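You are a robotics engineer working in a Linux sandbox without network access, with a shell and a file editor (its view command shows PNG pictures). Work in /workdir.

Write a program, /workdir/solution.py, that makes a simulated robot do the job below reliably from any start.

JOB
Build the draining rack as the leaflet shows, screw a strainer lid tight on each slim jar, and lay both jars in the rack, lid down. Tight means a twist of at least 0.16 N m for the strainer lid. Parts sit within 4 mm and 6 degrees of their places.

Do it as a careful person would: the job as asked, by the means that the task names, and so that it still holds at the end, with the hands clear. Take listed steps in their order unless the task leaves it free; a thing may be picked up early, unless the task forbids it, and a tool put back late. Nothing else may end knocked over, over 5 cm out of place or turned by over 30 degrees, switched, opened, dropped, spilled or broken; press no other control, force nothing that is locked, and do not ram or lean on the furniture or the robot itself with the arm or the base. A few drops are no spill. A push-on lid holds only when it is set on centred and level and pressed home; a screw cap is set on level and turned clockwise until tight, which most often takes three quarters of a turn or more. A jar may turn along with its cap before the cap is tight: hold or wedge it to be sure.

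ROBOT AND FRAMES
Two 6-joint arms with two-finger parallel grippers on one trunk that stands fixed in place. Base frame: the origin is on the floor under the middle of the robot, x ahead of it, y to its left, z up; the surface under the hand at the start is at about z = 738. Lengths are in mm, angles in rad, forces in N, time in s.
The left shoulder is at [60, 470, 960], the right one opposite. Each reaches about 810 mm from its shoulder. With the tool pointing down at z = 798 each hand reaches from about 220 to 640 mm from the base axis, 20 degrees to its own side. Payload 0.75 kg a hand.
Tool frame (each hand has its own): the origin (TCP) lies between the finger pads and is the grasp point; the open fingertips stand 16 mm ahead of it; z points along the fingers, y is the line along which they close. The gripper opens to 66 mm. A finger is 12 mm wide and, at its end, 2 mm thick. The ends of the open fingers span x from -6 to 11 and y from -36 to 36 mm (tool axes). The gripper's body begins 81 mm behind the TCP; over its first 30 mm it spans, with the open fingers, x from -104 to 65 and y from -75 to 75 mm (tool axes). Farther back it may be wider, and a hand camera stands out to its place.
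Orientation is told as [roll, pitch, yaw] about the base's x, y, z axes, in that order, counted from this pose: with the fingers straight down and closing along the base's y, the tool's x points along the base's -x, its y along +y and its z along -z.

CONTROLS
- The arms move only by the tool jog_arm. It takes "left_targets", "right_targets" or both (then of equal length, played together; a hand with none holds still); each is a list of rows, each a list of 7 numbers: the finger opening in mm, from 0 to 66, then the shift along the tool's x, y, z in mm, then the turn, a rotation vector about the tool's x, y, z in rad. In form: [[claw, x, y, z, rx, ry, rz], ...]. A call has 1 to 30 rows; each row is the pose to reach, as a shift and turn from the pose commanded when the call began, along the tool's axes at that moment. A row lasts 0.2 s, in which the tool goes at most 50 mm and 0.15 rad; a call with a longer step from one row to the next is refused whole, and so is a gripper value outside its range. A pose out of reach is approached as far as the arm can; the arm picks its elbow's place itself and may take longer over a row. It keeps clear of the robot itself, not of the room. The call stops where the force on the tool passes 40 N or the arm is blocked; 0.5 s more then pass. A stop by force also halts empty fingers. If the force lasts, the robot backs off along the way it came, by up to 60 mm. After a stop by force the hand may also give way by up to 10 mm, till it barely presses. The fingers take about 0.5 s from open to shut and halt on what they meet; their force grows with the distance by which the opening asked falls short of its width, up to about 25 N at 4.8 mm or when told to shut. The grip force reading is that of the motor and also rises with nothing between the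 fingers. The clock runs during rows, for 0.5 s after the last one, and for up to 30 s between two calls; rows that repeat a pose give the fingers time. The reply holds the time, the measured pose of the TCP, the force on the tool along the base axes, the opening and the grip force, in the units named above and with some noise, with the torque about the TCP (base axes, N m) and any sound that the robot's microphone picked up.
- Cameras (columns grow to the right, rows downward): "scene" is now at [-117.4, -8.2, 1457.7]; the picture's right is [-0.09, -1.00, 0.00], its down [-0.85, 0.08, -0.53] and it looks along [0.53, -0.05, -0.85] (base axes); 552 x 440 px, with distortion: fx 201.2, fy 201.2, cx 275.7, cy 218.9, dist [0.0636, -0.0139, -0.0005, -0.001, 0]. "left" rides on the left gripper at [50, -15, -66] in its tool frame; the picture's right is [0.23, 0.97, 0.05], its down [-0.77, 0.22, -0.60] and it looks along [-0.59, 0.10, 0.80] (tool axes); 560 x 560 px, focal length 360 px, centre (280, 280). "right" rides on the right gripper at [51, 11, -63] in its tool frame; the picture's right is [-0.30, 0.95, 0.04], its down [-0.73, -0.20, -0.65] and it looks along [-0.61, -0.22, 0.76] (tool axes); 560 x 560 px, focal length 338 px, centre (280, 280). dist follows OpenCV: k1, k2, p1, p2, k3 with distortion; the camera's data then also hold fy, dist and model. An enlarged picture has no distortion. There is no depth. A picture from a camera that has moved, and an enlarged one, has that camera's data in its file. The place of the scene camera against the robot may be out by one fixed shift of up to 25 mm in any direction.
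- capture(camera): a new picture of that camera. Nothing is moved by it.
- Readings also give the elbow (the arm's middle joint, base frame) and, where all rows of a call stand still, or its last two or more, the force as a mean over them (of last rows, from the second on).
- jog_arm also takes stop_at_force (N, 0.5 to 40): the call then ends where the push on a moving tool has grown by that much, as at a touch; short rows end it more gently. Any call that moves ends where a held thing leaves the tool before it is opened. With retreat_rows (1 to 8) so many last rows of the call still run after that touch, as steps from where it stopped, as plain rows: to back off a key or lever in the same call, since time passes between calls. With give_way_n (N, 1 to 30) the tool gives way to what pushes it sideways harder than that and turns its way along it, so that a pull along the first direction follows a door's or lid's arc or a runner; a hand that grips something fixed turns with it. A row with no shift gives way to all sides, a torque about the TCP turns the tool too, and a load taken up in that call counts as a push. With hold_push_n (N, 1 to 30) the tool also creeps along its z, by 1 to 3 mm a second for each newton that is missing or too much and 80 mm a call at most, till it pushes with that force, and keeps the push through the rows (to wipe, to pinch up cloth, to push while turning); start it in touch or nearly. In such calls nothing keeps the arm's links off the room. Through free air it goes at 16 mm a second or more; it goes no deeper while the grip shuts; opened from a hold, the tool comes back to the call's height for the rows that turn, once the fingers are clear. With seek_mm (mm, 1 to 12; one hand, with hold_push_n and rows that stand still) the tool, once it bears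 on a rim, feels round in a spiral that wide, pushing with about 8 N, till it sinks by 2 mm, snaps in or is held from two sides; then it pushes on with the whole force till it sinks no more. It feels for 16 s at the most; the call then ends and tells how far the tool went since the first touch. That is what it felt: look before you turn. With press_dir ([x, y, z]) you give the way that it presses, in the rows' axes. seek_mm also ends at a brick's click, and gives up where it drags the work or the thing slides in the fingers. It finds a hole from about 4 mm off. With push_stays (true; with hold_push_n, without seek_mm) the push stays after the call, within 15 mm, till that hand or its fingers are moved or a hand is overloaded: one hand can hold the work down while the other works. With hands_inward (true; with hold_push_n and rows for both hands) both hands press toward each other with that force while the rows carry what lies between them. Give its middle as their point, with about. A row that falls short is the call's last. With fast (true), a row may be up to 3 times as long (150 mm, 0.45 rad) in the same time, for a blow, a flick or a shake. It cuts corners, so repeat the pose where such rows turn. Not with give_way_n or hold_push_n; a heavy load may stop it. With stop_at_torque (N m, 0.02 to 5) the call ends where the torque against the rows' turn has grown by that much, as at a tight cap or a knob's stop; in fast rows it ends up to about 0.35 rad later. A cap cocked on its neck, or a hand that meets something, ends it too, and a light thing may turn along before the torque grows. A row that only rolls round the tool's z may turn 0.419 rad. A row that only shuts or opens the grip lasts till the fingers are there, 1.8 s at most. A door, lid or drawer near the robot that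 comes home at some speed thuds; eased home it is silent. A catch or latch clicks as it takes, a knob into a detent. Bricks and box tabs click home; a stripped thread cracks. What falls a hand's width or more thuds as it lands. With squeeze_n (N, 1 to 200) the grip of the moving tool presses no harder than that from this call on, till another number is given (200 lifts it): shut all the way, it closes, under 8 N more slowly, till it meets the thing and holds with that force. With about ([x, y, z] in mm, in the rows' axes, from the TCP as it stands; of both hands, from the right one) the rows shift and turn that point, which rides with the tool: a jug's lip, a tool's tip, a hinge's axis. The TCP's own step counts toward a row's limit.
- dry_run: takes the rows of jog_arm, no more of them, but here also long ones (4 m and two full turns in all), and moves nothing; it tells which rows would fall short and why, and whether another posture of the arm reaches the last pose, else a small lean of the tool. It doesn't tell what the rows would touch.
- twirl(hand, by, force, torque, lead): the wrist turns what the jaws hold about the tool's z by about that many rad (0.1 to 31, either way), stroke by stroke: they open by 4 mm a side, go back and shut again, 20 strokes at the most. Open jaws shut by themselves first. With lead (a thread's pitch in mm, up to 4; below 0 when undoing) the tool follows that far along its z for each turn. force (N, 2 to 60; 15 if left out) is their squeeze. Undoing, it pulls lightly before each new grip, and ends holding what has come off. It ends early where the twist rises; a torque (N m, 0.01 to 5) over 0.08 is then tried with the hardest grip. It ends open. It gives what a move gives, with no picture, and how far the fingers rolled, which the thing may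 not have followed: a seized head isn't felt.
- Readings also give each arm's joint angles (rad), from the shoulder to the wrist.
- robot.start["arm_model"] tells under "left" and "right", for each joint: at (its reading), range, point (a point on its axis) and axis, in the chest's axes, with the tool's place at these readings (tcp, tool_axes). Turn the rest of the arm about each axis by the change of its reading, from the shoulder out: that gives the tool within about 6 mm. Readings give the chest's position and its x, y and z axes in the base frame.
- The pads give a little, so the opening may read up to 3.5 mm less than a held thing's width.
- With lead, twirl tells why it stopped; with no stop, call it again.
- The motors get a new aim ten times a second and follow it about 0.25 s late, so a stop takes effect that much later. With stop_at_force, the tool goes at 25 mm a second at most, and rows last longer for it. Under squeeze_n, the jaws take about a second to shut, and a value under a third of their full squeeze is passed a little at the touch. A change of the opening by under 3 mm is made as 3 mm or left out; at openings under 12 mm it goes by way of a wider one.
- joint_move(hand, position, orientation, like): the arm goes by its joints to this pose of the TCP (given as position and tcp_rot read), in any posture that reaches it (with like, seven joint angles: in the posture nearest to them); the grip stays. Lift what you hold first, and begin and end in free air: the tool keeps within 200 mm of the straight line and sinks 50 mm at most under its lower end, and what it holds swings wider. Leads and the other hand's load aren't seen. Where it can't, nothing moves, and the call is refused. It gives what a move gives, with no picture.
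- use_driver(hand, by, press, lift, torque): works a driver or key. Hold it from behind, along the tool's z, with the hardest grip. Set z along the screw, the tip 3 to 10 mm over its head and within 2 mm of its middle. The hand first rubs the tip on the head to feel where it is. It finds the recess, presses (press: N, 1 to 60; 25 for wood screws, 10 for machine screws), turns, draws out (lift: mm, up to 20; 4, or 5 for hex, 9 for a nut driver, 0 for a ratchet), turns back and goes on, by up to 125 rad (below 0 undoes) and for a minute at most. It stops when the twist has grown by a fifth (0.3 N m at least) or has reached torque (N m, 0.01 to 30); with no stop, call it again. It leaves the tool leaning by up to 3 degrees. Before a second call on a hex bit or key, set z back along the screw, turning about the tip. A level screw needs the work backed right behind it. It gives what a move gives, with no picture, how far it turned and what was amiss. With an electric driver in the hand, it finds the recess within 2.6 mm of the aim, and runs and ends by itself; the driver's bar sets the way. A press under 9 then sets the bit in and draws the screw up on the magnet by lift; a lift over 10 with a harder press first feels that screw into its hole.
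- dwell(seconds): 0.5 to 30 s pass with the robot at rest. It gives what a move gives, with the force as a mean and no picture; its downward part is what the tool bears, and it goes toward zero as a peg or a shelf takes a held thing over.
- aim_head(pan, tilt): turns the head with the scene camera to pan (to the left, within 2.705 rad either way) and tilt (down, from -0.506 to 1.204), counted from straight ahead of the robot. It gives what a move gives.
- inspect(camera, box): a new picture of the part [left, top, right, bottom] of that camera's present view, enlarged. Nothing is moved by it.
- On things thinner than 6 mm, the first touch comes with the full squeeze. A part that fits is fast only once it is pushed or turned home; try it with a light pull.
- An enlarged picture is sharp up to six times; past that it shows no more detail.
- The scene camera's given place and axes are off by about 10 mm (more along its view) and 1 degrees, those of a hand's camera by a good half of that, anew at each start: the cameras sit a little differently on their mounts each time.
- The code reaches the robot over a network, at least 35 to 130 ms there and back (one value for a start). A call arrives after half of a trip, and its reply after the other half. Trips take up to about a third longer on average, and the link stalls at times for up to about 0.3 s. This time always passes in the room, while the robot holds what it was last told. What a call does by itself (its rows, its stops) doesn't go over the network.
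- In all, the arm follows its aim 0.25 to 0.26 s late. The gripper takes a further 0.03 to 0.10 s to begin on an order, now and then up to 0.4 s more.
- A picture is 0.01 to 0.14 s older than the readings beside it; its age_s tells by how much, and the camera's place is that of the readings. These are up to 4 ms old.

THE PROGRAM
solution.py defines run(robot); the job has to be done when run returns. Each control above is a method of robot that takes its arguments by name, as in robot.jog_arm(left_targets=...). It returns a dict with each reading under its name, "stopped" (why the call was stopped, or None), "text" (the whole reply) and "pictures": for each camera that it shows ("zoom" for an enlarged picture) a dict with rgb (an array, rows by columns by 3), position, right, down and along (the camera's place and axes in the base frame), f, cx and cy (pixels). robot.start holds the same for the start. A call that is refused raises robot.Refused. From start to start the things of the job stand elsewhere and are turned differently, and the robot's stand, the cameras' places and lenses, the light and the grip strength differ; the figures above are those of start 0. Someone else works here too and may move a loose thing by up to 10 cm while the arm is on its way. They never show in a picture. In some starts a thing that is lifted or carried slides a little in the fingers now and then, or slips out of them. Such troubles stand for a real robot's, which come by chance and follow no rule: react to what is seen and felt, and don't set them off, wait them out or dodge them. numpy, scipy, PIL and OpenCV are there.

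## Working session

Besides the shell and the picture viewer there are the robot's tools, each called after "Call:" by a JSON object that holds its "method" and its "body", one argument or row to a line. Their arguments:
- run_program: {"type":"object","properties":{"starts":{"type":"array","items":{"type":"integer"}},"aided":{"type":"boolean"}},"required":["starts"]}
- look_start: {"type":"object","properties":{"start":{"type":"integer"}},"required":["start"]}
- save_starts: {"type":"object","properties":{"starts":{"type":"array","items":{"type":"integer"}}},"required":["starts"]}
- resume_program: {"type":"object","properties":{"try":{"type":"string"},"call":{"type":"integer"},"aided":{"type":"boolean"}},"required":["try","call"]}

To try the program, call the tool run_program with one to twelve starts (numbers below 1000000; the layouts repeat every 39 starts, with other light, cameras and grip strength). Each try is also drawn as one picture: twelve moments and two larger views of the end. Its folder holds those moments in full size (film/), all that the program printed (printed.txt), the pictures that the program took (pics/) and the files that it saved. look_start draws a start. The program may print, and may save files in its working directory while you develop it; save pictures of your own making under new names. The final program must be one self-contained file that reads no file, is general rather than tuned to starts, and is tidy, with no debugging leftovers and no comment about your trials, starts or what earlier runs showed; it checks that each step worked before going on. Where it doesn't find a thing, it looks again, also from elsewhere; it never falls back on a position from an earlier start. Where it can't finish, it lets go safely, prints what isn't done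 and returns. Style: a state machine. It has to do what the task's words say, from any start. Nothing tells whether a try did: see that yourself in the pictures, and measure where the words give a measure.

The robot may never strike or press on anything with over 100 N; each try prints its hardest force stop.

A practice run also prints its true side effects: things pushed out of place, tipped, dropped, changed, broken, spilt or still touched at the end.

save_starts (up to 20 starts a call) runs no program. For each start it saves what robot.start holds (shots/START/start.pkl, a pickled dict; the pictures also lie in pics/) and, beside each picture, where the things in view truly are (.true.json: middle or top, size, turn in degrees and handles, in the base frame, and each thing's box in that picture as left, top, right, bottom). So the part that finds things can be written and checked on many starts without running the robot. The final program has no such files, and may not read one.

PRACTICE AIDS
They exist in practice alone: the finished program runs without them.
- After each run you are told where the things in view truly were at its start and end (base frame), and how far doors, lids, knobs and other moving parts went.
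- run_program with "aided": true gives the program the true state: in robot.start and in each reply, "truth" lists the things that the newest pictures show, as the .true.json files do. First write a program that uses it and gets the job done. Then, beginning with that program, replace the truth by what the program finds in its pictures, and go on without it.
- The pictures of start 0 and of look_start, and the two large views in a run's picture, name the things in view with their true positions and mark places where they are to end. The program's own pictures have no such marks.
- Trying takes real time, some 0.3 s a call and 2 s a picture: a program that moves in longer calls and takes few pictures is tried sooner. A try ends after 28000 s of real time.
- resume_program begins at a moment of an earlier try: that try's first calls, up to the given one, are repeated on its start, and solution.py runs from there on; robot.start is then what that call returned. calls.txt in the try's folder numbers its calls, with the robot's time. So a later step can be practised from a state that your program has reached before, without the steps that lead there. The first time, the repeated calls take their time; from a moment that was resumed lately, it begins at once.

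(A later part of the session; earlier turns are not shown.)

```bash
cd /workdir && cat src/72_base.py src/74_sides.py src/76_rails.py
```

```text
# ---------------------------------------------------------------- drawing the base to where both hands reach it

RACK_PLACE = np.array([286.0, -50.0, np.pi / 2])
BASE_EDGE = np.array([complex(x, y) for x in range(-110, 111, 22) for y in range(-85, 86, 17)
                      if abs(x) == 110 or abs(y) == 85] + [complex(x, -97) for x in (-30, 0, 30)])
Hold = namedtuple('Hold', 'point closing width lever')  # `lever` is the torque it bears per unit of the base's drag
BASE_HOLDS = ([Hold(complex(x, y), 0, 26.0, 40.0) for x in (-97, 97) for y in (-52, 0, 52)]
              + [Hold(complex(x, y), np.pi / 2, 3.0, 18.0) for x in (-55, 0, 55) for y in (-83.5, 83.5) if x or y > 0]
              + [Hold(-89.5j, np.pi / 2, 15.0, 25.0)])
FRICTION_RADIUS = 75.0


def base_is_placed(scene):
    """Whether the base is near enough to the rack's place; the more it carries, the farther off it may stay."""
    x, y, yaw = flat(scene.base.place) - RACK_PLACE
    leeway = np.inf if scene.all('closed jar') else 2.5 if scene.riders('side') or scene.right.load else 1
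    return max(abs(x + 1) / 11, abs(y) / 25, abs(wrap(yaw)) / (6 * DEG)) < leeway


class SlidePlan:
    """From every place of the base, the cheapest way to the rack's place: clear of things, with few and easy grips."""
    CELL, FIRST, SHAPE = np.array([15, 15, 7.5 * DEG]), np.array([-1, -9, 0]), (24, 24, 48)
    NEW_GRIP = 120.0

    def __init__(self, scene, rack, grips):
        cells = np.indices(self.SHAPE).reshape(3, -1).T
        self.places = RACK_PLACE + (cells + self.FIRST) * self.CELL
        self.grips = [None] + grips
        middles, spins, count = self.places[:, :2] @ [1, 1j], np.exp(1j * self.places[:, 2]), len(cells)
        floor = np.stack(np.meshgrid(np.arange(0, 900, 4), np.arange(-500, 500, 4), scene.table.at[2] + [5, RIM_TOP],
                                     indexing='ij'), axis=-1)
        free = np.where(floor[..., 0] > 230, scene.gaps(floor, but=rack), AMPLE).min(axis=-1)
        edge = (middles[:, None] + spins[:, None] * BASE_EDGE + 2 + 502j) / 4
        crowding = 6 * np.maximum(1 - free[edge.real.astype(int), edge.imag.astype(int)].min(axis=1) / 26, 0) ** 2
        links = []
        for layer, (arm, hold) in list(enumerate(self.grips))[1:]:
            spots = middles + spins * hold.point
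            reach = np.abs(spots - complex(*SHOULDERS[arm.hand][:2]))
            usable = (reach < 625) & (spots.real > 255) & (crowding < 9)
            for tall in set(scene.all('jar', 'side')) - set(rack):
                usable &= np.abs(spots - complex(*tall.at[:2])) > 100
            here = np.flatnonzero(usable)
            strain = 1 + crowding ** 2 + crowding + np.maximum(reach - 580, 0) / 40
            links.append((here, layer * count + here, np.full(len(here), self.NEW_GRIP)))
            for step in np.indices((3, 3, 3)).reshape(3, -1).T[:13] - 1:
                there = np.ravel_multi_index((cells[here] + step).T, self.SHAPE, mode=('clip', 'clip', 'wrap'))
                move, angle = complex(*(step * self.CELL)[:2]), step[2] * self.CELL[2]
                length = np.hypot(abs(move), FRICTION_RADIUS * angle)
                offset = spins[here] * np.exp(0.5j * angle) * hold.point
                lever = (FRICTION_RADIUS ** 2 * angle - (offset.conj() * move).imag) / length
                cost = length * (strain[here] + (lever / hold.lever) ** 2)
                valid = usable[there] & (cells[there] - cells[here] == step)[:, :2].all(axis=1)
                links.append((layer * count + here[valid], layer * count + there[valid], cost[valid]))
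        starts, ends, costs = map(np.concatenate, zip(*links))
        graph = csr_matrix((costs, (starts, ends)), shape=(len(self.grips) * count,) * 2)
        self.onward = dijkstra(graph, directed=False, indices=self.cell(RACK_PLACE), return_predecessors=True)[1]

    def cell(self, place):
        index = np.round((place - RACK_PLACE) / self.CELL).astype(int) - self.FIRST
        return np.ravel_multi_index(index, self.SHAPE, mode=('clip', 'clip', 'wrap'))

    def leg(self, place):
        """The next arm and hold, and the places through which they take the base."""
        node, count, route = self.onward[self.cell(place)], len(self.places), []
        if node < 0:
            raise Trouble('no hand gets at the base')
        arm, hold = self.grips[node // count]
        while node >= count:
            route.append(self.places[node % count])
            node = self.onward[node]
        route = np.array([place] + route[1:])
        route[:, 2] = np.unwrap(route[:, 2])
        route[1:-1] = (route[:-2] + route[1:-1] + route[2:]) / 3
        return arm, hold, route


def next_slide(scene, rack):
    """An arm, its hold on the base, the hand's pose there, and the route as far as it gets with that."""
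    base, sides = rack[0], scene.riders('side')
    grips = list(product(scene.arms, [hold for hold in BASE_HOLDS if all(abs(side.T[0, 3] - hold.point.real) > 60 for side in sides)]))
    while grips:
        arm, hold, route = SlidePlan(scene, rack, grips).leg(flat(base.place))
        options = []
        for lean, roll in product((0, -0.17, 0.17, -0.35, 0.35), (0, np.pi)):
            grip = from_above((hold.point.real, hold.point.imag, 9 + 4 * abs(lean)), hold.closing + roll, lean, 16)
            poses = [base.place @ grip @ shift(z=-55)] + [scene.table.place @ standing(*place) @ grip for place in route]
            options.append((scene.passable(arm, poses, hold.width + 16, rack) - 1, grip))
        count, grip = max(options, key=lambda option: option[0])
        if count >= min(len(route), 4):
            return arm, hold, grip, route[:count]
        grips.remove((arm, hold))
    raise Trouble('no hand gets at the base')


def draw_base(scene):
    base, rack = scene.base, [scene.base] + scene.riders('side', 'rail')
    for part in rack[1:]:
        part.hand_over(base)
    for arm in scene.arms:
        scene.park(arm)
    arm, hold, grip, route = next_slide(scene, rack)
    scene.close_in(arm, base, grip, hold.width + 16, 55)
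    scene.shut(arm, base, hold.width)
    for stretch in np.array_split(route[1:], (len(route) + 2) // 3) + [route[-1:]]:
        held = standing(*flat(inverse(base.place) @ arm.place @ inverse(grip)), 1.0) @ grip
        poses = [arm.place] + [scene.table.place @ standing(*place) @ held for place in stretch]
        if angle_between(held[:3, 1], grip[:3, 1]) > 22 * DEG or scene.passable(arm, poses, None, rack, 0) < len(poses):
            break
        arm.follow([arm.tool.motor_angles(blend(A, B, share)) for A, B in zip(poses, poses[1:]) for share in (0.33, 0.67, 1)],
                   free=False)
        base.put(scene.table, standing(*flat(arm.place @ inverse(held))), doubt((5, 5, 0.7), (0.4, 0.4, 3)))
        if not confirmed(scene.look(base, None, arm)):
            raise Trouble('the base did not follow the hand')
    scene.let_go(arm, hold.width + 20, 50)
    base.put(scene.table, standing(*flat(base.place)), 2 * ON_TABLE)
    scene.confirm(base, None)


# ---------------------------------------------------------------- standing the sides in their slots

SIDE_TOPS = ((25, 80), (32, 95), (0, 67), (38, 102), (-20, 57), (57, 102), (-54, 50))  # points of the top edge, best first
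SIDE_OPENING = 13.0
SLOTS = (-SLOT_X, SLOT_X)
SLOT_DEPTH = SLOT_TOP - TRAY_FLOOR
FOOT = np.array([(0, 64.0, 0), (0, -64.0, 0)])


def foot_offsets(side, base, slot):
    """How far the foot's corners, first the one under the high end, are from their places in a slot."""
    return apply(inverse(base.place) @ side.place, FOOT) - FOOT - (slot, 0, TRAY_FLOOR)


def outward_lean(side, base, slot):
    return np.arcsin(side.place[:3, 2] @ base.place[:3, 0]) * np.sign(slot)


def stands_in_slot(scene, side, slot):
    within, lean = (10.0, 12 * DEG) if scene.covered(side) else (2.8, 5.5 * DEG)
    return np.abs(foot_offsets(side, scene.base, slot)).max() < within and abs(outward_lean(side, scene.base, slot)) < lean


def slotted(scene):
    """For each slot the side that has been left in it, or None."""
    return {slot: next((side for side in scene.resting('side') if stands_in_slot(scene, side, slot)), None) for slot in SLOTS}


def side_pose(slot, height=0.0, inset=0.0, tilt=0.0, across=0.0):
    """A side's pose on the base, leaning a little inward, by the place of the foot corner under its high end."""
    R = rot_y(-np.sign(slot) * DEG) @ rot_x(-tilt * DEG)
    return pose(R, (slot + across, 64 - inset, TRAY_FLOOR + height)) @ shift(y=-64)


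def next_slot(scene):
    return next(slot for slot, side in slotted(scene).items() if not side)


def side_grip(scene, sides, slot):
    """The side and the grip on it; the grip is the shallower the nearer the other side stands."""
    arm, options = scene.right, []
    for (rank, (y, z)), depth, lean, roll in product(enumerate(SIDE_TOPS), (32, 24, 17, 12), (0, -0.2, 0.2, -0.45, 0.45), (0, np.pi)):
        grip = from_above((0, y, z - depth), roll, lean, 16)
        if z - depth < 28 or HULLS['side'].gaps(inverse(grip), HAND_CLOUD).min() < 8:
            continue
        for side in sides:
            if min(arm.room(T @ grip @ shift(z=-70)) for T in (side.place, scene.base.place @ side_pose(slot))) > 0.07:
                room = min(scene.room(arm, side.place @ grip, SIDE_OPENING, [side]), 7)
                options.append((room + depth / 8 - 0.3 * rank - 0.1 * roll - 3 * abs(lean), side, grip))
    return best_of(options, 'the hand does not get at a side')


def take_side(scene):
    scene.park(scene.left)
    loose = [side for side in scene.all('side') if side not in slotted(scene).values()]
    side, grip = side_grip(scene, loose, next_slot(scene))
    scene.close_in(scene.right, side, grip, SIDE_OPENING, 70)
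    scene.pick_up(scene.right, side, 35)


def slot_side(scene):
    """Lets one foot corner find the slot, slides it to the slot's end and tips the side down."""
    arm, base, side, slot = scene.right, scene.base, scene.right.load, next_slot(scene)

    def move(*place, along=0.0, down=0.0):
        arm.line(arm.bringing(base.place @ side_pose(slot, *place)), 3.0, free=False, push=base.place[:3, :3] @ (0, along, -down))
        scene.measure((scene.left, None, arm), side, base)
        return foot_offsets(side, base, slot)

    scene.travel(arm, arm.bringing(base.place @ side_pose(slot, SLOT_DEPTH + 15, 8, 7)))
    scene.watch(scene.left, apply(base.place, (slot, 0, 45)), -90 * DEG, 40 * DEG)
    scene.measure((scene.left, None, arm), side, base)
    corner = move(SLOT_DEPTH + 4, 8, 7)[0]
    for attempt in range(6):
        corner = move(3, 8, 7, -0.5 * attempt * np.sign(corner[0]))[0]
        if corner[2] < SLOT_DEPTH - 3 and abs(corner[0]) < 2.5:
            break
    else:
        raise Trouble('the side does not find its slot')
    for along in (0.5, 1.5, 2.5, 4, 6):
        if move(1.5, 1, 7, along=along)[0, 1] > -2.4 - along / 4 and move(1, 0.5, 3.5, along=along)[1, 2] < SLOT_DEPTH - 1.5:
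            break
    else:
        raise Trouble('the side stays on the end of its slot')
    for down in (2, 4, 8):
        if move(0, 0, 0, down=down)[:, 2].max() < 1.8:
            break
    if not stands_in_slot(scene, side, slot):
        raise Trouble('the side does not go down into its slot')
    leave_side(scene, side, slot)


def leave_side(scene, side, slot):
    arm, base = scene.right, scene.base
    for push in (10, 0):
        arm.line(arm.bringing(base.place @ side_pose(slot)), 3.0, free=False, push=-push * EZ)
    scene.let_go(arm, 24, 70, onto=base)
    side.loosen(doubt(0.5, (0.3, 2, 0.3)))
    scene.measure((scene.left, None, arm), side, base)


def splayed(scene):
    """The slots whose sides lean outward so far that the rails' end caps would land on them."""
    return [slot for slot, side in slotted(scene).items() if outward_lean(side, scene.base, slot) > 1.3 * DEG]


def right_side(scene):
    slot = splayed(scene)[0]
    scene.park(scene.left)
    side, grip = side_grip(scene, [slotted(scene)[slot]], slot)
    scene.close_in(scene.right, side, grip, 20, 70)
    scene.pick_up(scene.right, side, 0)
    leave_side(scene, side, slot)


# ---------------------------------------------------------------- laying the rails into the notches

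RAIL_LEANS = np.array([0, -10, 10, -20, 20, -30, 30]) * DEG


def rail_seat(scene, notch):
    """The pose of a rail that lies in this notch of both sides as they stand."""
    y, z = NOTCHES[notch]
    a, b = [apply(side.place, (0, y, z - 0.3)) for side in sorted(scene.all('side'), key=lambda side: side.at[1])]
    return frame((a + b) / 2, EZ, np.cross(EZ, b - a))


def rail_offsets(scene, rail, notch):
    """How far the rail's ends are from their places in a notch."""
    ends = np.array([(-SLOT_X, 0, 0), (SLOT_X, 0, 0)])
    found = apply(inverse(rail_seat(scene, notch)) @ rail.place, ends)
    return found[np.argsort(found[:, 0])] - ends


def lies_in_notch(scene, rail, notch):
    return (np.abs(rail_offsets(scene, rail, notch)) < (12 if scene.covered(rail) else (8, 2.5, 2.2))).all()


def notched(scene):
    """For each notch, from the lowest up, the rail that has been left in it, or None."""
    return [next((rail for rail in scene.resting('rail') if lies_in_notch(scene, rail, notch)), None)
            for notch in range(len(NOTCHES))]


def take_rail(scene):
    arm, options = scene.left, []
    scene.park(scene.right)
    loose = [rail for rail in scene.all('rail') if rail not in notched(scene)]
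    for rail, lean, roll in product(loose, RAIL_LEANS, (-np.pi / 2, np.pi / 2)):
        level = frame(rail.at, EZ, np.cross(EZ, rail.place[:3, 0]))
        T = level @ pose(rot_x(lean)) @ from_above((0, 0, 0), roll, 0, 6)
        ease = min(arm.room(T), arm.room(T @ shift(z=-55)))
        if ease > 0.07:
            room = scene.room(arm, T, 24, [rail])
            options.append((min(room, 5) + 8 * min(ease, 0.25) - 3 * abs(lean) + 0.2 * T[1, 0], rail, inverse(rail.place) @ T))
    rail, grip = best_of(options, 'the hand does not get at a rail')
    scene.close_in(arm, rail, grip, 24, 55)
    scene.pick_up(arm, rail, 30)


def lay_rail(scene):
    arm, base, rail, options = scene.left, scene.base, scene.left.load, []
    notch = notched(scene).index(None)
    scene.park(scene.right)
    for spin, flip in product(np.arange(0, 360, 8) * DEG, (0, np.pi)):
        lie = pose(rot_z(flip) @ rot_x(spin))
        T = arm.bringing(rail_seat(scene, notch) @ shift(z=25) @ lie)
        if T[2, 2] < -0.8 and arm.room(T) > 0.07:
            options.append((min(scene.room(arm, T), 5) + 20 * min(arm.room(T), 0.25) - 10 * T[2, 2] + 0.2 * T[1, 0], lie))
    lie, = best_of(options, 'the hand does not get at the notches')

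    def goal(height, aside=(0, 0)):
        seat = rail_seat(scene, notch)
        centring = np.clip(apply(inverse(seat), base.at)[0], -1.5, 1.5)
        return arm.bringing(seat @ shift(centring + aside[0], aside[1], height) @ lie)

    def measure():
        scene.measure((scene.right, None, arm), rail, base, *scene.all('side'))
        return rail_offsets(scene, rail, notch)

    scene.travel(arm, goal(35))
    scene.watch(scene.right, apply(rail_seat(scene, notch), (-30, 0, 0)), 105 * DEG, 35 * DEG)
    for height in (22, 14):
        measure()
        arm.reach(goal(height), 4.0, tries=2)
    off = measure()
    for attempt in range(4):
        arm.line(goal(-1.5, -attempt * np.clip(off.mean(axis=0)[:2], -1, 1)), 3.0, free=False)
        off = measure()
        if lies_in_notch(scene, rail, notch):
            break
    else:
        raise Trouble('the rail does not go down into its notches')
    arm.line(goal(-0.5), 3.0, free=False)
    scene.let_go(arm, 22, 50, onto=base)
    measure()
```

```bash
cd /workdir && cat src/78_jars.py src/90_job.py
```

```text
# ---------------------------------------------------------------- screwing the lids on

HOLD_HEIGHT = 77.0
STATIONS = [(x, y) for x in range(420, 480, 6) for y in range(-96, -20, 8)]
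STROKE = 140 * DEG
RISING, FIRM, TIGHT = 0.115, 0.26, 0.36  # torque readings (N m), which include up to 0.08 of the wrist's friction


def from_beside(bearing, pitch, height):
    """A grip round an upright axis, the hand pointing along a bearing and pitched down, its camera below."""
    return pose(rot_z(bearing) @ rot_y(pitch - np.pi / 2) @ DOWN, (0, 0, height))


SHALLOW = shift(z=-2.5)  # keeps the fingertips off the rails' rings when the jar is laid down
STEADYING = from_beside(-90 * DEG, 2.5 * DEG, HOLD_HEIGHT) @ SHALLOW


def upright(thing):
    """A frame that stands like a round thing and is not turned."""
    return frame(thing.at, thing.place[:3, 2], EY)


def station_merit(scene, jar, T):
    """By how many mm a jar could stand off this place and still be held by the left hand while the right one turns over it."""
    reach = min(400 * (scene.left.room(T @ STEADYING) - 0.01), 80 * (scene.right.room(T @ from_above((0, 0, 150), np.pi / 2)) + 0.08))
    if reach < 0:
        return -np.inf
    rooms = [scene.room(scene.left, T @ STEADYING @ shift(z=-back), FULL_OPEN, [jar, scene.right]) for back in (0, 12)]
    return min(*rooms, scene.standing_room(jar, T), reach)


def stationed(scene):
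    """The open jars that stand where they can be closed."""
    return [jar for jar in scene.all('jar') if station_merit(scene, jar, upright(jar)) > 3]


def round_grips(scene, arm, thing, T, pitches, height, back):
    """Rated grips on a round thing that stands upright in the frame T."""
    options = []
    for (rank, pitch), bearing in product(enumerate(pitches), np.arange(0, 360, 12) * DEG):
        grip = T @ from_beside(bearing, pitch * DEG, height)
        ease = min(arm.room(grip), arm.room(backed_off(grip, back)))
        if ease > 0.07:
            room = min(scene.room(arm, backed_off(grip, way), FULL_OPEN, [thing], False) for way in (0, back / 2))
            aside = abs(wrap(bearing - heading(T[:3, 3] - SHOULDERS[arm.hand])))
            options.append((min(room, 12) + 12 * min(ease, 0.25) - 1.5 * rank - aside, thing, inverse(thing.place) @ grip))
    return options


def best_round_grip(scene, things, *manner):
    options = [option for thing in things for option in round_grips(scene, scene.right, thing, upright(thing), *manner)]
    return best_of(options, 'the hand does not get at a %s' % things[0].kind)


def take_jar(scene):
    scene.park(scene.left)
    jar, grip = best_round_grip(scene, scene.all('jar'), (70, 60, 80, 50), HOLD_HEIGHT, 70)
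    scene.close_in(scene.right, jar, grip, FULL_OPEN, 70)
    scene.pick_up(scene.right, jar, 12)


def stand_jar(scene):
    places = [scene.table.place @ shift(x, y) for x, y in STATIONS]
    options = [(station_merit(scene, scene.right.load, T), T) for T in places]
    scene.set_down(scene.right, *best_of(options, 'there is no place to close a jar'), 70)


def hold_jar(scene):
    arm, jar = scene.left, stationed(scene)[0]
    scene.watch(scene.right, jar.at + 60 * EZ, 75 * DEG, 45 * DEG)
    scene.close_in(arm, jar, inverse(jar.place) @ upright(jar) @ STEADYING, FULL_OPEN, 55, scene.right)
    scene.shut(arm, jar, WIDTHS['jar'])
    arm.take_over(jar)
    scene.measure((scene.right, None), jar)


def sits_on(lid, jar):
    T = inverse(jar.place) @ lid.place
    return norm(T[:2, 3]) < 4 and LID_TIGHT - 4 < T[2, 3] < LID_LOOSE + 2.5 and T[2, 2] > np.cos(5 * DEG)


def take_lid(scene):
    begun = [lid for lid in scene.all('lid') if sits_on(lid, scene.left.load)]
    lid, grip = best_round_grip(scene, begun or scene.all('lid'), (90,), 18.5, 50)
    scene.close_in(scene.right, lid, grip @ shift(x=-3), FULL_OPEN, 50)
    scene.pick_up(scene.right, lid, 0 if begun else 30)


def over_jar(scene, height, roll, aside=(0, 0)):
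    """The right tool's pose that has the lid at a height over the held jar's bottom, with this roll of the wrist."""
    arm, over = scene.right, scene.left.load.place @ shift(*aside, height)
    return arm.bringing(over @ pose(rot_z(arm.tool.motor_angles(arm.bringing(over))[5] - roll)))


def lid_is_askew(scene):
    """Whether the lid has tipped so far in the fingers that the wrist could not turn it on the jar."""
    return angle_between(scene.right.load.T[:3, 2], -EZ) > 5.5 * DEG


def set_lid(scene):
    """Lowers the lid gently onto the neck; if it lands on the rim, the next try is toward its raised side."""
    arm, lid, jar, cameras = scene.right, scene.right.load, scene.left.load, (scene.left, None, scene.right)
    scene.travel(arm, over_jar(scene, JAR_HEIGHT + 20, -STROKE))
    scene.measure(cameras, lid)
    aside = np.zeros(2)
    for _ in range(5):
        if lid_is_askew(scene):
            return
        for _ in range(2):
            arm.reach(over_jar(scene, JAR_HEIGHT + 5, -STROKE, aside), 4.0, 0.7, 2)
            scene.measure(cameras, lid)
        for push in (0, 2):
            arm.line(over_jar(scene, LID_LOOSE - 0.5, -STROKE, aside), 2.0, free=False, push=-push * EZ)
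            scene.measure(cameras, lid)
            lean = (inverse(jar.place) @ lid.place)[:2, 2]
            if sits_on(lid, jar):
                return
            if norm(lean) > 3 * DEG:
                break
        aside = aside / 2 - 1.6 * unit(lean)
        arm.withdraw(shift(z=14) @ arm.place, 4.0)
    raise Trouble('the lid does not go onto the neck')


def grip_lid_anew(scene):
    """Opens the fingers, rolls the wrist back for another stroke and shuts them again."""
    arm, lid = scene.right, scene.right.load
    height = apply(inverse(scene.left.load.place), lid.at)[2]
    way_back = [over_jar(scene, height, roll) for roll in np.linspace(arm.tool.q[5], -STROKE, 36)]
    arm.line(way_back[0], 25.0, free=False)
    arm.grip(FULL_OPEN)
    arm.follow([arm.tool.motor_angles(T) for T in way_back], free=False)
    scene.shut(arm, lid, WIDTHS['lid'])
    lid.loosen(lid.about_parent(SLIDING / 5))
    scene.measure((scene.left, arm), lid)


def screw_lid(scene):
    """Turns the lid clockwise step by step, in short steps once the twist rises, until it is tight."""
    arm, lid, jar = scene.right, scene.right.load, scene.left.load
    twists, turned = [0.0], 0.0
    while twists[-1] < TIGHT and sum(twist > FIRM for twist in twists) < 5:
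        if turned > 1300 * DEG:
            raise Trouble('the lid does not get tight')
        if arm.tool.q[5] > STROKE:
            grip_lid_anew(scene)
        step = (5 if twists[-1] > RISING or max(twists) > 0.2 else 20) * DEG
        arm.line(over_jar(scene, LID_TIGHT + 1, arm.tool.q[5] + step), 25.0, free=False, push=-2 * EZ)
        twists.append(arm.reply['right_torque'][2])
        turned += step
    arm.line(over_jar(scene, LID_TIGHT, arm.tool.q[5] - 2 * DEG), 25.0, free=False)
    jar.loosen(jar.about_parent(SLIDING / 5))
    scene.measure((scene.left, None, arm), lid)
    if apply(inverse(jar.place), lid.at)[2] > LID_TIGHT + 3:
        raise Trouble('the lid jams before it is down')
    join(scene, jar, lid)


def join(scene, jar, lid):
    """Makes one thing of a jar and its lid; the right hand keeps the first one, the left hand the second."""
    keeper = scene.left if scene.all('closed jar') else scene.right
    scene.things.remove(lid)
    jar.kind = 'closed jar'
    if keeper is scene.right:
        jar.put(keeper.tool, lid.T @ shift(z=-LID_TIGHT), doubt(1, (0.7, 0.7, 0)))
    keeper.load, scene.other(keeper).load = jar, None
    scene.let_go(scene.other(keeper), FULL_OPEN, 50)


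# ---------------------------------------------------------------- laying the jars in the rack

BAYS = (BAY_X, -BAY_X)
SIDEWAYS = ((2.5, 10, 18), HOLD_HEIGHT, 55)
JAR_AXIS = np.array([(0, 0, 20.0), (0, 0, 105.0)])


def bay_pose(bay):
    """A closed jar's pose on the base: lying on the upper two rails, its lid against the rings of the lowest."""
    R = rot_x(135 * DEG)
    low, middle = [R.T @ (bay, y, z + TRAY_FLOOR) for y, z in NOTCHES[:2]]
    return pose(R) @ shift(bay, middle[1] + ROD_RADIUS + JAR_RADIUS, low[2] - RING_RADIUS - LID_TIGHT - LID_HEIGHT)


def bay_offsets(jar, base, bay):
    """How far two points of the jar's axis are from their places in a bay."""
    return apply(inverse(base.place @ bay_pose(bay)) @ jar.place, JAR_AXIS) - JAR_AXIS


def lies_in_bay(jar, base, bay):
    return np.abs(bay_offsets(jar, base, bay)).max() < 4


def bedded(scene):
    """For each bay the jar that has been left in it, or None."""
    return {bay: next((jar for jar in scene.resting('closed jar') if lies_in_bay(jar, scene.base, bay)), None) for bay in BAYS}


def put_jar_aside(scene):
    """Stands the first closed jar where the right hand can later take it from the side."""
    arm, jar, options = scene.right, scene.right.load, []
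    for x, y in product((310, 340, 370), (-230, -260, -290)):
        T = scene.table.place @ shift(x, y)
        merit = max([option[0] for option in round_grips(scene, arm, jar, T, *SIDEWAYS)], default=-np.inf)
        options.append((merit + scene.standing_room(jar, T) - norm(T[:3, 3] - jar.at) / 50, T))
    scene.set_down(arm, *best_of(options, 'there is no place to put the jar aside'), 40)


def take_closed_jar(scene):
    scene.park(scene.left)
    standing_jars = [jar for jar in scene.all('closed jar') if jar not in bedded(scene).values()]
    jar, grip = best_round_grip(scene, standing_jars, *SIDEWAYS)
    scene.close_in(scene.right, jar, grip @ SHALLOW, FULL_OPEN, 55)
    scene.pick_up(scene.right, jar, 15)


def lay_jar(scene):
    arm, options = scene.left if scene.left.load else scene.right, []
    helper, jar, base = scene.other(arm), arm.load, scene.base
    free = [bay for bay, lying in bedded(scene).items() if not lying]
    scene.park(helper)
    for (rank, bay), spin in product(enumerate(free), np.arange(0, 360, 3) * DEG):
        lie = bay_pose(bay) @ pose(rot_z(spin))
        T = arm.bringing(base.place @ lie)
        ease = min(arm.room(T), arm.room(shift(z=40) @ T))
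        if T[2, 2] < -0.3 and ease > 0:
            options.append((min(scene.room(arm, T, loaded=False), 6) + 100 * min(ease, 0.045) - 5 * rank, bay, lie))
    bay, lie = best_of(options, 'the hand does not get at the bays')

    def move(height, step):
        arm.line(arm.bringing(base.place @ shift(z=height) @ lie), step, free=False)
        scene.measure((helper, None, arm), jar, base)
        return bay_offsets(jar, base, bay)

    scene.travel(arm, arm.bringing(base.place @ shift(z=35) @ lie), 25.0)
    scene.watch(helper, apply(base.place @ lie, JAR_AXIS[1]), 95 * DEG * SIDE_SIGN[helper.hand], 40 * DEG)
    jar.loosen(jar.about_parent(SLIDING / 4))
    scene.measure((helper, None, arm), jar, base)
    for height in (18, 8, -1):
        move(height, 3.0)
    if not lies_in_bay(jar, base, bay):
        raise Trouble('the jar does not go down into its bay')
    scene.let_go(arm, FULL_OPEN, up=70, onto=base)
    scene.measure((helper, None, arm), jar, base)


# ---------------------------------------------------------------- the job as a state machine

WORK = {step.__name__: step for step in (
    draw_base, take_side, slot_side, right_side, take_rail, lay_rail, take_jar, stand_jar, hold_jar, take_lid, set_lid,
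    screw_lid, put_jar_aside, take_closed_jar, lay_jar, put_down)}
MOST_VISITS, MOST_TROUBLES = 9, 14
EMPTY = (None, None)


def things_to_do(scene):
    """What is left of the job, in the leaflet's order."""
    sides = scene.all('base') and all(slotted(scene).values())
    rails = sides and all(notched(scene))
    done = {'sides': sides, 'rails': rails, 'lids': len(scene.all('closed jar')) == COUNTS['jar'],
            'jars': rails and all(bedded(scene).values())}
    return [part for part in done if not done[part]]


class Job:
    """Each state is a method here or a function in WORK; a trouble in any of them leads to `recover`."""

    def __init__(self, robot):
        self.robot, self.scene = robot, Workplace(robot)
        self.visits, self.surveyed = Counter(), False

    def survey(self):
        """Finds the things with the head's camera and lets each hand learn its errors by looking at them."""
        scene = self.scene
        for arm in scene.arms:
            arm.anchor()
            scene.park(arm)
        scene.start_afresh()
        scene.aim_head()
        views = scene.overview()
        for kind in ('lid', 'jar', 'rail', 'base'):
            scene.discover(kind, views)
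        for arm, own in ((scene.left, scene.all('rail')), (scene.right, scene.all('lid', 'jar'))):
            scene.find_fingers(arm)
            for things, stands in ((scene.all('base'), ((0, 52), (-0.7, 44), (0.7, 58))), (own, ((1.7, 65), (0, 62), (-1.7, 65)))):
                if things:
                    scene.go_round(arm, middle_of(things), stands)
            scene.park(arm)
        found = list(scene.things)
        scene.take_stock(scene.overview())
        if scene.things != found and self.visits['survey'] < 3:
            raise Trouble('something was moved while the hands took their bearings')
        self.surveyed = True
        return 'search'

    def check(self):
        self.scene.take_stock(self.scene.overview())
        return 'search' if self.scene.wanted else 'decide'

    def search(self):
        """Looks for what is missing: first from afar, then from near by, where it should be and all over the table."""
        scene = self.scene
        for arm in scene.arms[::-1]:
            scene.park(arm)
        views = scene.overview()
        for kind in CLEAREST:
            scene.recall(kind, None)
        for kind in BOARD_LOADS:
            scene.discover_board(kind, views)
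        for thing in scene.wanted:
            hints = [apply(board.place, (92, 0, 0)) for board in scene.all('jar board')] + [apply(scene.table.place, SWEEP[0])]
            if thing in scene.missing and not scene.seek(thing.kind, thing.at if thing.parent else hints[0], views):
                print('A %s is nowhere to be seen.' % thing.kind)
                return 'give_up'
        return 'decide'

    def decide(self):
        """The next step, by what is left to do and by what the left and the right hand hold."""
        scene = self.scene
        part = (things_to_do(scene) + [None])[0]
        loads = tuple(arm.load and arm.load.kind for arm in scene.arms)
        if part and not base_is_placed(scene):
            steps = {EMPTY: 'draw_base'}
        elif part == 'sides':
            steps = {EMPTY: 'take_side', (None, 'side'): 'slot_side'}
        elif part == 'rails':
            steps = {EMPTY: 'right_side' if splayed(scene) and self.visits['right_side'] < 4 else 'take_rail', ('rail', None): 'lay_rail'}
        elif part == 'lids':
            steps = {EMPTY: 'take_jar', (None, 'jar'): 'stand_jar', ('jar', None): 'take_lid', (None, 'closed jar'): 'put_jar_aside'}
            if loads == ('jar', 'lid'):
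                on = sits_on(scene.right.load, scene.left.load)
                steps[loads] = 'screw_lid' if on else 'put_down' if lid_is_askew(scene) else 'set_lid'
            elif loads in (EMPTY, (None, 'lid')) and stationed(scene):
                steps[loads] = 'hold_jar'
        elif part == 'jars':
            steps = {EMPTY: 'take_closed_jar', ('closed jar', None): 'lay_jar', (None, 'closed jar'): 'lay_jar'}
        else:
            steps = {EMPTY: 'finish'}
        return steps.get(loads, 'put_down')

    def recover(self):
        scene = self.scene
        lid = scene.right.load
        scene.disengage(scene.right, lid in scene.all('lid') and any(sits_on(lid, jar) for jar in scene.all('jar')))
        scene.disengage(scene.left, scene.left.load in scene.all('jar'))
        return 'check' if self.surveyed else 'survey'

    def finish(self):
        """With the hands clear, makes sure that everything has stayed in place."""
        scene = self.scene
        for arm in scene.arms:
            scene.park(arm)
        for thing in [scene.base] + scene.all('closed jar'):
            scene.look(thing, None)
        if self.check() == 'search' or things_to_do(scene):
            raise Trouble('not everything has stayed in place')
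        print('The rack is built, and both jars lie in it with their lids tight.')
        return 'done'

    def give_up(self):
        """Sets down what the hands hold, takes them clear and tells what is not done."""
        scene = self.scene
        self.attempt(self.recover)
        for arm in scene.arms[::-1]:
            if arm.load:
                self.attempt(put_down, scene)
            self.attempt(scene.park, arm)
        print('Not done: ' + ', '.join(things_to_do(scene) or ['the last check']))
        return 'done'

    def attempt(self, action, *arguments):
        """What the action gives, or 'recover' if it runs into trouble."""
        try:
            return action(*arguments)
        except (Trouble, self.robot.Refused) as trouble:
            print('%s: %s' % (action.__name__, trouble))
            return 'recover'

    def step(self, state):
        self.visits[state] += 1
        if self.visits['recover'] > MOST_TROUBLES or state in WORK and self.visits[state] > MOST_VISITS:
            return self.give_up()
        if state not in WORK:
            return self.attempt(getattr(self, state))
        return self.attempt(WORK[state], self.scene) or ('decide' if any(arm.load for arm in self.scene.arms) else 'check')

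    def run(self, state='survey'):
        while state != 'done':
            state = self.step(state)


def run(robot):
    Job(robot).run()
```

```bash
cd /workdir && cat dev/harness.py && ls dev && cat dev/again.py
```

```text
# ======== dev harness
import pickle, time, os, traceback
np.set_printoptions(precision=2,suppress=True,linewidth=200)
class Dev:
    n=0; state=''; truth=[]; view=None; im=None; t0=time.time(); t=0; quiet=False
class Spy:
    def __init__(s,robot): s._r=robot; s.start=robot.start; s.Refused=robot.Refused; Dev.truth=robot.start.get('truth') or []; os.makedirs('ov',exist_ok=True); record('start',{},robot.start)
    def __getattr__(s,name):
        f=getattr(s._r,name)
        def g(**kw):
            try: r=f(**kw)
            except s.Refused as e: log('REFUSED',name,e); record(name,kw,str(e)); raise
            record(name,kw,r); Dev.n+=1; Dev.t=r.get('t',Dev.t)
            if r.get('truth') and kw.get('camera')=='scene': watch_truth(r['truth'])
            if r.get('stopped'): log('STOPPED',r['stopped'])
            for l in r['text'].split('\n'):
                if not l.startswith(('t:','left_','right_','chest','head','taken','stopped')) and 'joints allow' not in l and 'times; it has' not in l: log('TEXT',l)
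            return r
        return g
def watch_truth(truth):
    old=list(Dev.truth);new=[]
    pairs=sorted((norm(np.subtract(t['centre'],o['centre']))+.3*abs(t['tilt']-o['tilt']),i,j) for i,t in enumerate(truth) for j,o in enumerate(old) if t['name']==o['name'] and t['name'] in NAMES)
    ui,uj=set(),set()
    for d,i,j in pairs:
        if i in ui or j in uj: continue
        ui.add(i);uj.add(j);t=truth[i]
        if d>2.5:
            sc=Dev.job.scene;k=NAMES[t['name']];tag='MOVED'
            for arm in sc.arms:
                L=arm.load
                if L and (L.kind==k or L.kind=='closed jar' and k in('jar','lid')):
                    tag='carried'
            if k=='base' and Dev.state=='draw_base' and min(a.claw for a in sc.arms)==0: tag='carried'
            log(tag,k,old[j]['centre'],'->',t['centre'],t['yaw'],t['tilt']);old[j]=t
    Dev.truth=old+[t for i,t in enumerate(truth) if i not in ui and t['name'] in NAMES]
_print=print
def print(*a):
    _print(*a)
    if not getattr(Dev,'offline',0): log('PRINT',*a)
def log(*a):
    with open('log.txt','a') as f: _print(f'[{Dev.n} {Dev.t:.0f}s/{time.time()-Dev.t0:.0f}]',*a,file=f)
def tw(T): return to_twist(T)/[1,1,1,DEG,DEG,DEG]
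_Match=Match
class Match(_Match):
    def __init__(s,view,shape,guess,spread,others=()):
        s.surprise=0
        _Match.__init__(s,view,shape,guess,spread,others)
        if Dev.quiet: return
        if Dev.view is not view: Dev.view=view; Dev.im=np.ascontiguousarray((255*(view.rgb[:,:,::-1]/255)**0.7).astype(np.uint8))
        o=s.outline; sup=s.support if s.quality else np.zeros(len(o))
        for u,w in zip(view.pixels(apply(s.T,o.points)),sup): cv2.circle(Dev.im,tuple(int(round(x*16)) for x in u),12,(0,255,255) if w>.4 else (0,0,255),-1,cv2.LINE_AA,4)
        arm=getattr(view,'arm',None)
        cv2.imwrite(f'ov/{Dev.n:04d}.jpg',Dev.im[::-1,::-1] if arm else Dev.im)
        kind=[k for k in SHAPES if SHAPES[k][0] is shape[0]]
        log('  match',arm.hand if arm else 'scene',*kind,f'n={len(o)} q={s.quality:.2f} s={s.surprise:.1f}',tw(inverse(guess)@s.T))
NAMES={'rack base':'base','rack side':'side','rack rail':'rail','slim jar':'jar','strainer lid':'lid','jar board':'jar board','rail board':'rail board'}
def true_pose(t):
    k=NAMES[t['name']];R=rot_z(t['yaw']*DEG);foot=t['centre'][:2]+t['foot_top_z'][:1]
    if k=='base': return pose(R,foot)@shift(y=6)
    if k=='rail': return pose(R@rot_z(np.pi/2),t['centre'])
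    return pose(R if k not in('jar','lid') else np.eye(3),foot)
def from_truth(sc):
    tz=[t for t in Dev.truth if t['name']=='rack base'][0]['foot_top_z'][0]
    for t in Dev.truth:
        if t['name'] in NAMES:
            k=NAMES[t['name']]
            sc.add(k,shift(z=-tz)@true_pose(t),{'rail':doubt((8,8,3),(0,2,2)),'jar':doubt((8,8,.5),(.1,.1,0)),'lid':doubt((8,8,.5),(.2,.2,0))}.get(k,doubt((8,8,.5),(.1,.1,2))))
def compare(sc,*things):
    for th in things or sc.things:
        c=apply(th.place,HULLS[th.kind].centre)
        ts=[t for t in Dev.truth if NAMES.get(t['name'])==th.kind]
        if ts:
            t=min(ts,key=lambda t:norm(c-t['centre']));log('  truth',th.kind,t['centre'],t['yaw'],t['tilt'],'est-true',c-t['centre'],round(heading(th.place[:3,0])/DEG,1))

def record(name,kw,r):
    if getattr(Dev,'offline',0): return
    if isinstance(r,dict) and r.get('pictures'): r=dict(r,pictures={k:dict(p,rgb=cv2.imencode('.png',p['rgb'])[1]) for k,p in r['pictures'].items()})
    with open('rec.pkl','ab') as f: pickle.dump((name,kw,r),f)
class _P(pickle.Pickler):
    def persistent_id(s,o):
        if isinstance(o,type) and globals().get(o.__name__) is o: return 'c',o.__name__
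        if type(o) is Spy: return 'r',0
        if type(o) is list:
            for k,v in SHAPES.items():
                if v is o: return 's',k
class _U(pickle.Unpickler):
    def persistent_load(s,p): return globals()[p[1]] if p[0]=='c' else s.robot if p[0]=='r' else SHAPES[p[1]]
RESUME=None;STOP=None
_step=Job.step
def step(job,state):
    Dev.state=state
    if state!='decide': log('STATE',state)
    if not os.path.exists(f'job{Dev.n}.pkl'):
        with open(f'job{Dev.n}.pkl','wb') as f: _P(f).dump((job,state))
    if state==STOP: return 'done'
    return _step(job,state)
Job.step=step
def run(robot):
    robot=Spy(robot)
    if RESUME:
        u=_U(open('/workdir/runs/%s/job%d.pkl'%RESUME,'rb'));u.robot=robot;job,state=u.load();Dev.n=RESUME[1]
    else: job,state=Job(robot),'survey'
    Dev.job=job
    try: job.run(state)
    except Exception: log(traceback.format_exc());print('EXC',traceback.format_exc()[-200:])
    compare(job.scene)
    for th in job.scene.things: log('END',th.kind,th.at,round(heading(th.place[:3,0])/DEG,1))

def logged(name,fmt):
    f=globals()[name]
    def g(*a,**k):
        r=f(*a,**k)
        if traceback.extract_stack(limit=2)[0].name in ('move','measure'): log(name.upper(),*fmt(r,*a))
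        return r
    globals()[name]=g
logged('foot_offsets',lambda r,*a:(r.ravel(),'lean %.1f'%(outward_lean(*a)/DEG)))
logged('rail_offsets',lambda r,sc,rail,n:(r.ravel(),'in base',apply(inverse(sc.base.place),rail.at),[round(outward_lean(s,sc.base,k)/DEG,1).item() for k,s in slotted(sc).items()]))
logged('bay_offsets',lambda r,*a:(r.ravel(),))
_over=over_jar
def over_jar(scene,*a):
    if traceback.extract_stack(limit=2)[0].name in ('set_lid','screw_lid'):
        arm=scene.right;off=inverse(scene.left.load.place)@arm.load.place
        log('LID',off[:3,3],off[:2,2]/DEG,'M',arm.reply['right_torque'][2],arm.reply['left_torque'][2],'q6 %.0f'%(arm.tool.q[5]/DEG),arm.width)
    return _over(scene,*a)
_lose=Scene.lose
def lose(s,t): log('LOST',t.kind,t.at);_lose(s,t)
Scene.lose=lose
_fit=Scene.fit
def fit(s,thing,views,slack):
    before=thing.T;m=_fit(s,thing,views,slack);d=tw(inverse(before)@thing.T)
    if norm(d[:3])>4 or norm(d[3:])>4: log('SLID' if s.held(thing) else 'SHIFTED',thing.kind,d.round(1))
    if not confirmed(m) or any(x.refuted for x in m): log('REFUTED' if refuted(m) else 'UNSURE',thing.kind,[(x.view.arm.hand[0] if x.view.arm else 's',len(x.outline),round(float(x.quality),2)) for x in m])
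    return m
Scene.fit=fit
again.py
ba.py
ba2.py
base.py
bl.py
cal1.py
cal2.py
cal3.py
collect.py
common.py
e1.py
e2.py
e3.py
e4.py
e5.py
e6.py
e7.py
e8.py
e9.py
fing.py
grab_sides.py
harness.py
kin_test.py
lib.py
off.py
pic.py
rd.py
rect.py
replay.py
shapes0.py
shp.py
sub.py
t_base.py
t_cam.py
t_det.py
t_show.py
t_sidepic.py
t_sides.py
"""offline replay of a recorded run: again(run[,from_call]) ; output in /tmp/w"""
import glob,pickle,sys,os
for f in sorted(glob.glob('/workdir/src/*.py'))+['/workdir/dev/harness.py']: exec(compile(open(f).read(),f,'exec'))
class End(BaseException): pass
def records(run):
    out=[]
    with open(f'/workdir/runs/{run}/rec.pkl','rb') as f:
        while True:
            try: out.append(pickle.load(f))
            except EOFError: return out
def dec(r): return dict(r,pictures={k:dict(p,rgb=cv2.imdecode(p['rgb'],1)) for k,p in r['pictures'].items()}) if r.get('pictures') else r
class Tape:
    class Refused(Exception): pass
    def __init__(s,rec): s.start=dec(rec[0][2]);s.rec=rec[1:];s.until=10**9
    def __getattr__(s,name):
        def g(**kw):
            if not s.rec or s.rec[0][0]!=name or Dev.n>=s.until or kw.get('camera')!=s.rec[0][1].get('camera'): raise End(f'{Dev.n} {name}')
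            r=s.rec.pop(0)[2]
            if isinstance(r,str): raise s.Refused(r)
            return dec(r)
        return g
def load(run,n=0,until=10**9):
    Dev.offline=1;os.makedirs('/tmp/w/ov',exist_ok=True);os.chdir('/tmp/w');open('log.txt','w')
    t=Tape(records(run));t.until=until;first=min(int(f.split('job')[-1][:-4]) for f in glob.glob(f'/workdir/runs/{run}/job*.pkl'))
    robot=Spy(t);k=n-first
    while k:
        r=t.rec.pop(0);k-=not isinstance(r[2],str)
        if isinstance(r[2],dict) and r[2].get('truth') and r[1].get('camera')=='scene': Dev.truth=r[2]['truth']
    u=_U(open(f'/workdir/runs/{run}/job{n}.pkl','rb'));u.robot=robot;Dev.n=n
    Dev.job,state=u.load();return Dev.job,state
def again(run,n=0,until=10**9):
    job,state=load(run,n,until);Dev.job=job
    try: job.run(state)
    except End as e: print('tape ends',e)
    return job
if __name__=='__main__': again(sys.argv[1],*map(int,sys.argv[2:]))
```

```bash
cd /workdir && ls runs | tr '\n' ' '; for r in runs/019* runs/020* runs/021*; do n=$(grep -c "STOPPED" $r/log.txt); if [ $n -gt 0 ]; then echo "== $r"; grep -E "STATE|STOPPED" $r/log.txt | grep -B1 STOPPED | grep -v '^--' | sed -E 's/\/[0-9]+\]/]/' | cut -c1-130; fi; done
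```

```text
002_start1 003_start0 004_start0 005_start0 006_start2 006_start4 006_start7 007_start0 007_start1 007_start3 007_start6 007_start9 008_start0 009_start0 010_start2 010_start7 011_start1 011_start11 011_start2 011_start4 011_start5 011_start8 012_start10 012_start11 012_start4 012_start42 012_start45 012_start48 012_start5 012_start8 013_start0 013_start1 013_start5 013_start8 014_start5 014_start8 015_start8 016_start8 017_start8 018_start8 019_start0 019_start1 019_start2 019_start3 019_start4 019_start5 019_start6 019_start7 020_start0 020_start1 020_start10 020_start11 020_start2 020_start3 020_start4 020_start5 020_start6 020_start7 020_start8 020_start9 021_start2 021_start3 021_start4 021_start5 021_start6 021_start7 021_start9 == runs/019_start3
[291 400s] STATE slot_side
[310 436s] STOPPED stopped in row 14 (right hand): the force on the tool passed its limit at 40 N (the readings are from after the
[317 441s] STATE slot_side
[323 451s] STOPPED stopped in row 11 (right hand): the force on the tool passed its limit at 42 N (the readings are from after the
== runs/020_start2
[349 439s] STATE stand_jar
[350 443s] STOPPED stopped in row 5 (right hand): the held thing left the tool; the commanded pose is now the measured one
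== runs/020_start3
[790 1234s] STATE put_down
[795 1243s] STOPPED stopped in row 4 (left hand): the arm was blocked; the commanded pose is now the measured one
[803 1253s] STATE put_down
[809 1270s] STOPPED stopped in row 19 (right hand): the force on the tool passed its limit at 40 N (the readings are from after th
[815 1276s] STATE put_down
[820 1290s] STOPPED stopped in row 8 (right hand): the force on the tool passed its limit at 42 N (the readings are from after the
[826 1294s] STATE put_down
[827 1298s] STOPPED stopped in row 10 (right hand): the force on the tool passed its limit at 45 N (the readings are from after th
[833 1303s] STATE put_down
[834 1306s] STOPPED stopped in row 11 (right hand): the force on the tool passed its limit at 44 N (the readings are from after th
[840 1312s] STATE put_down
[841 1315s] STOPPED stopped in row 11 (right hand): the force on the tool passed its limit at 45 N (the readings are from after th
[847 1320s] STATE put_down
[848 1324s] STOPPED stopped in row 10 (right hand): the force on the tool passed its limit at 44 N (the readings are from after th
[854 1328s] STATE put_down
[855 1332s] STOPPED stopped in row 10 (right hand): the force on the tool passed its limit at 45 N (the readings are from after th
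[861 1337s] STATE put_down
[862 1340s] STOPPED stopped in row 11 (right hand): the force on the tool passed its limit at 44 N (the readings are from after th
[868 1346s] STATE put_down
[872 1353s] STOPPED stopped in row 11 (right hand): the force on the tool passed its limit at 46 N (the readings are from after th
== runs/020_start6
[667 1008s] STATE put_down
[671 1015s] STOPPED stopped in row 7 (left hand): the force on the tool passed its limit at 43 N (the readings are from after the 
[989 1715s] STATE search
[1027 1805s] STOPPED stopped in row 7 (left hand): the held thing left the tool; the commanded pose is now the measured one
== runs/021_start2
[182 259s] STATE slot_side
[184 270s] STOPPED stopped in row 14 (right hand): the held thing left the tool; the commanded pose is now the measured one
== runs/021_start5
[162 242s] STATE slot_side
[163 249s] STOPPED stopped in row 29 (right hand): the held thing left the tool; the commanded pose is now the measured one
```

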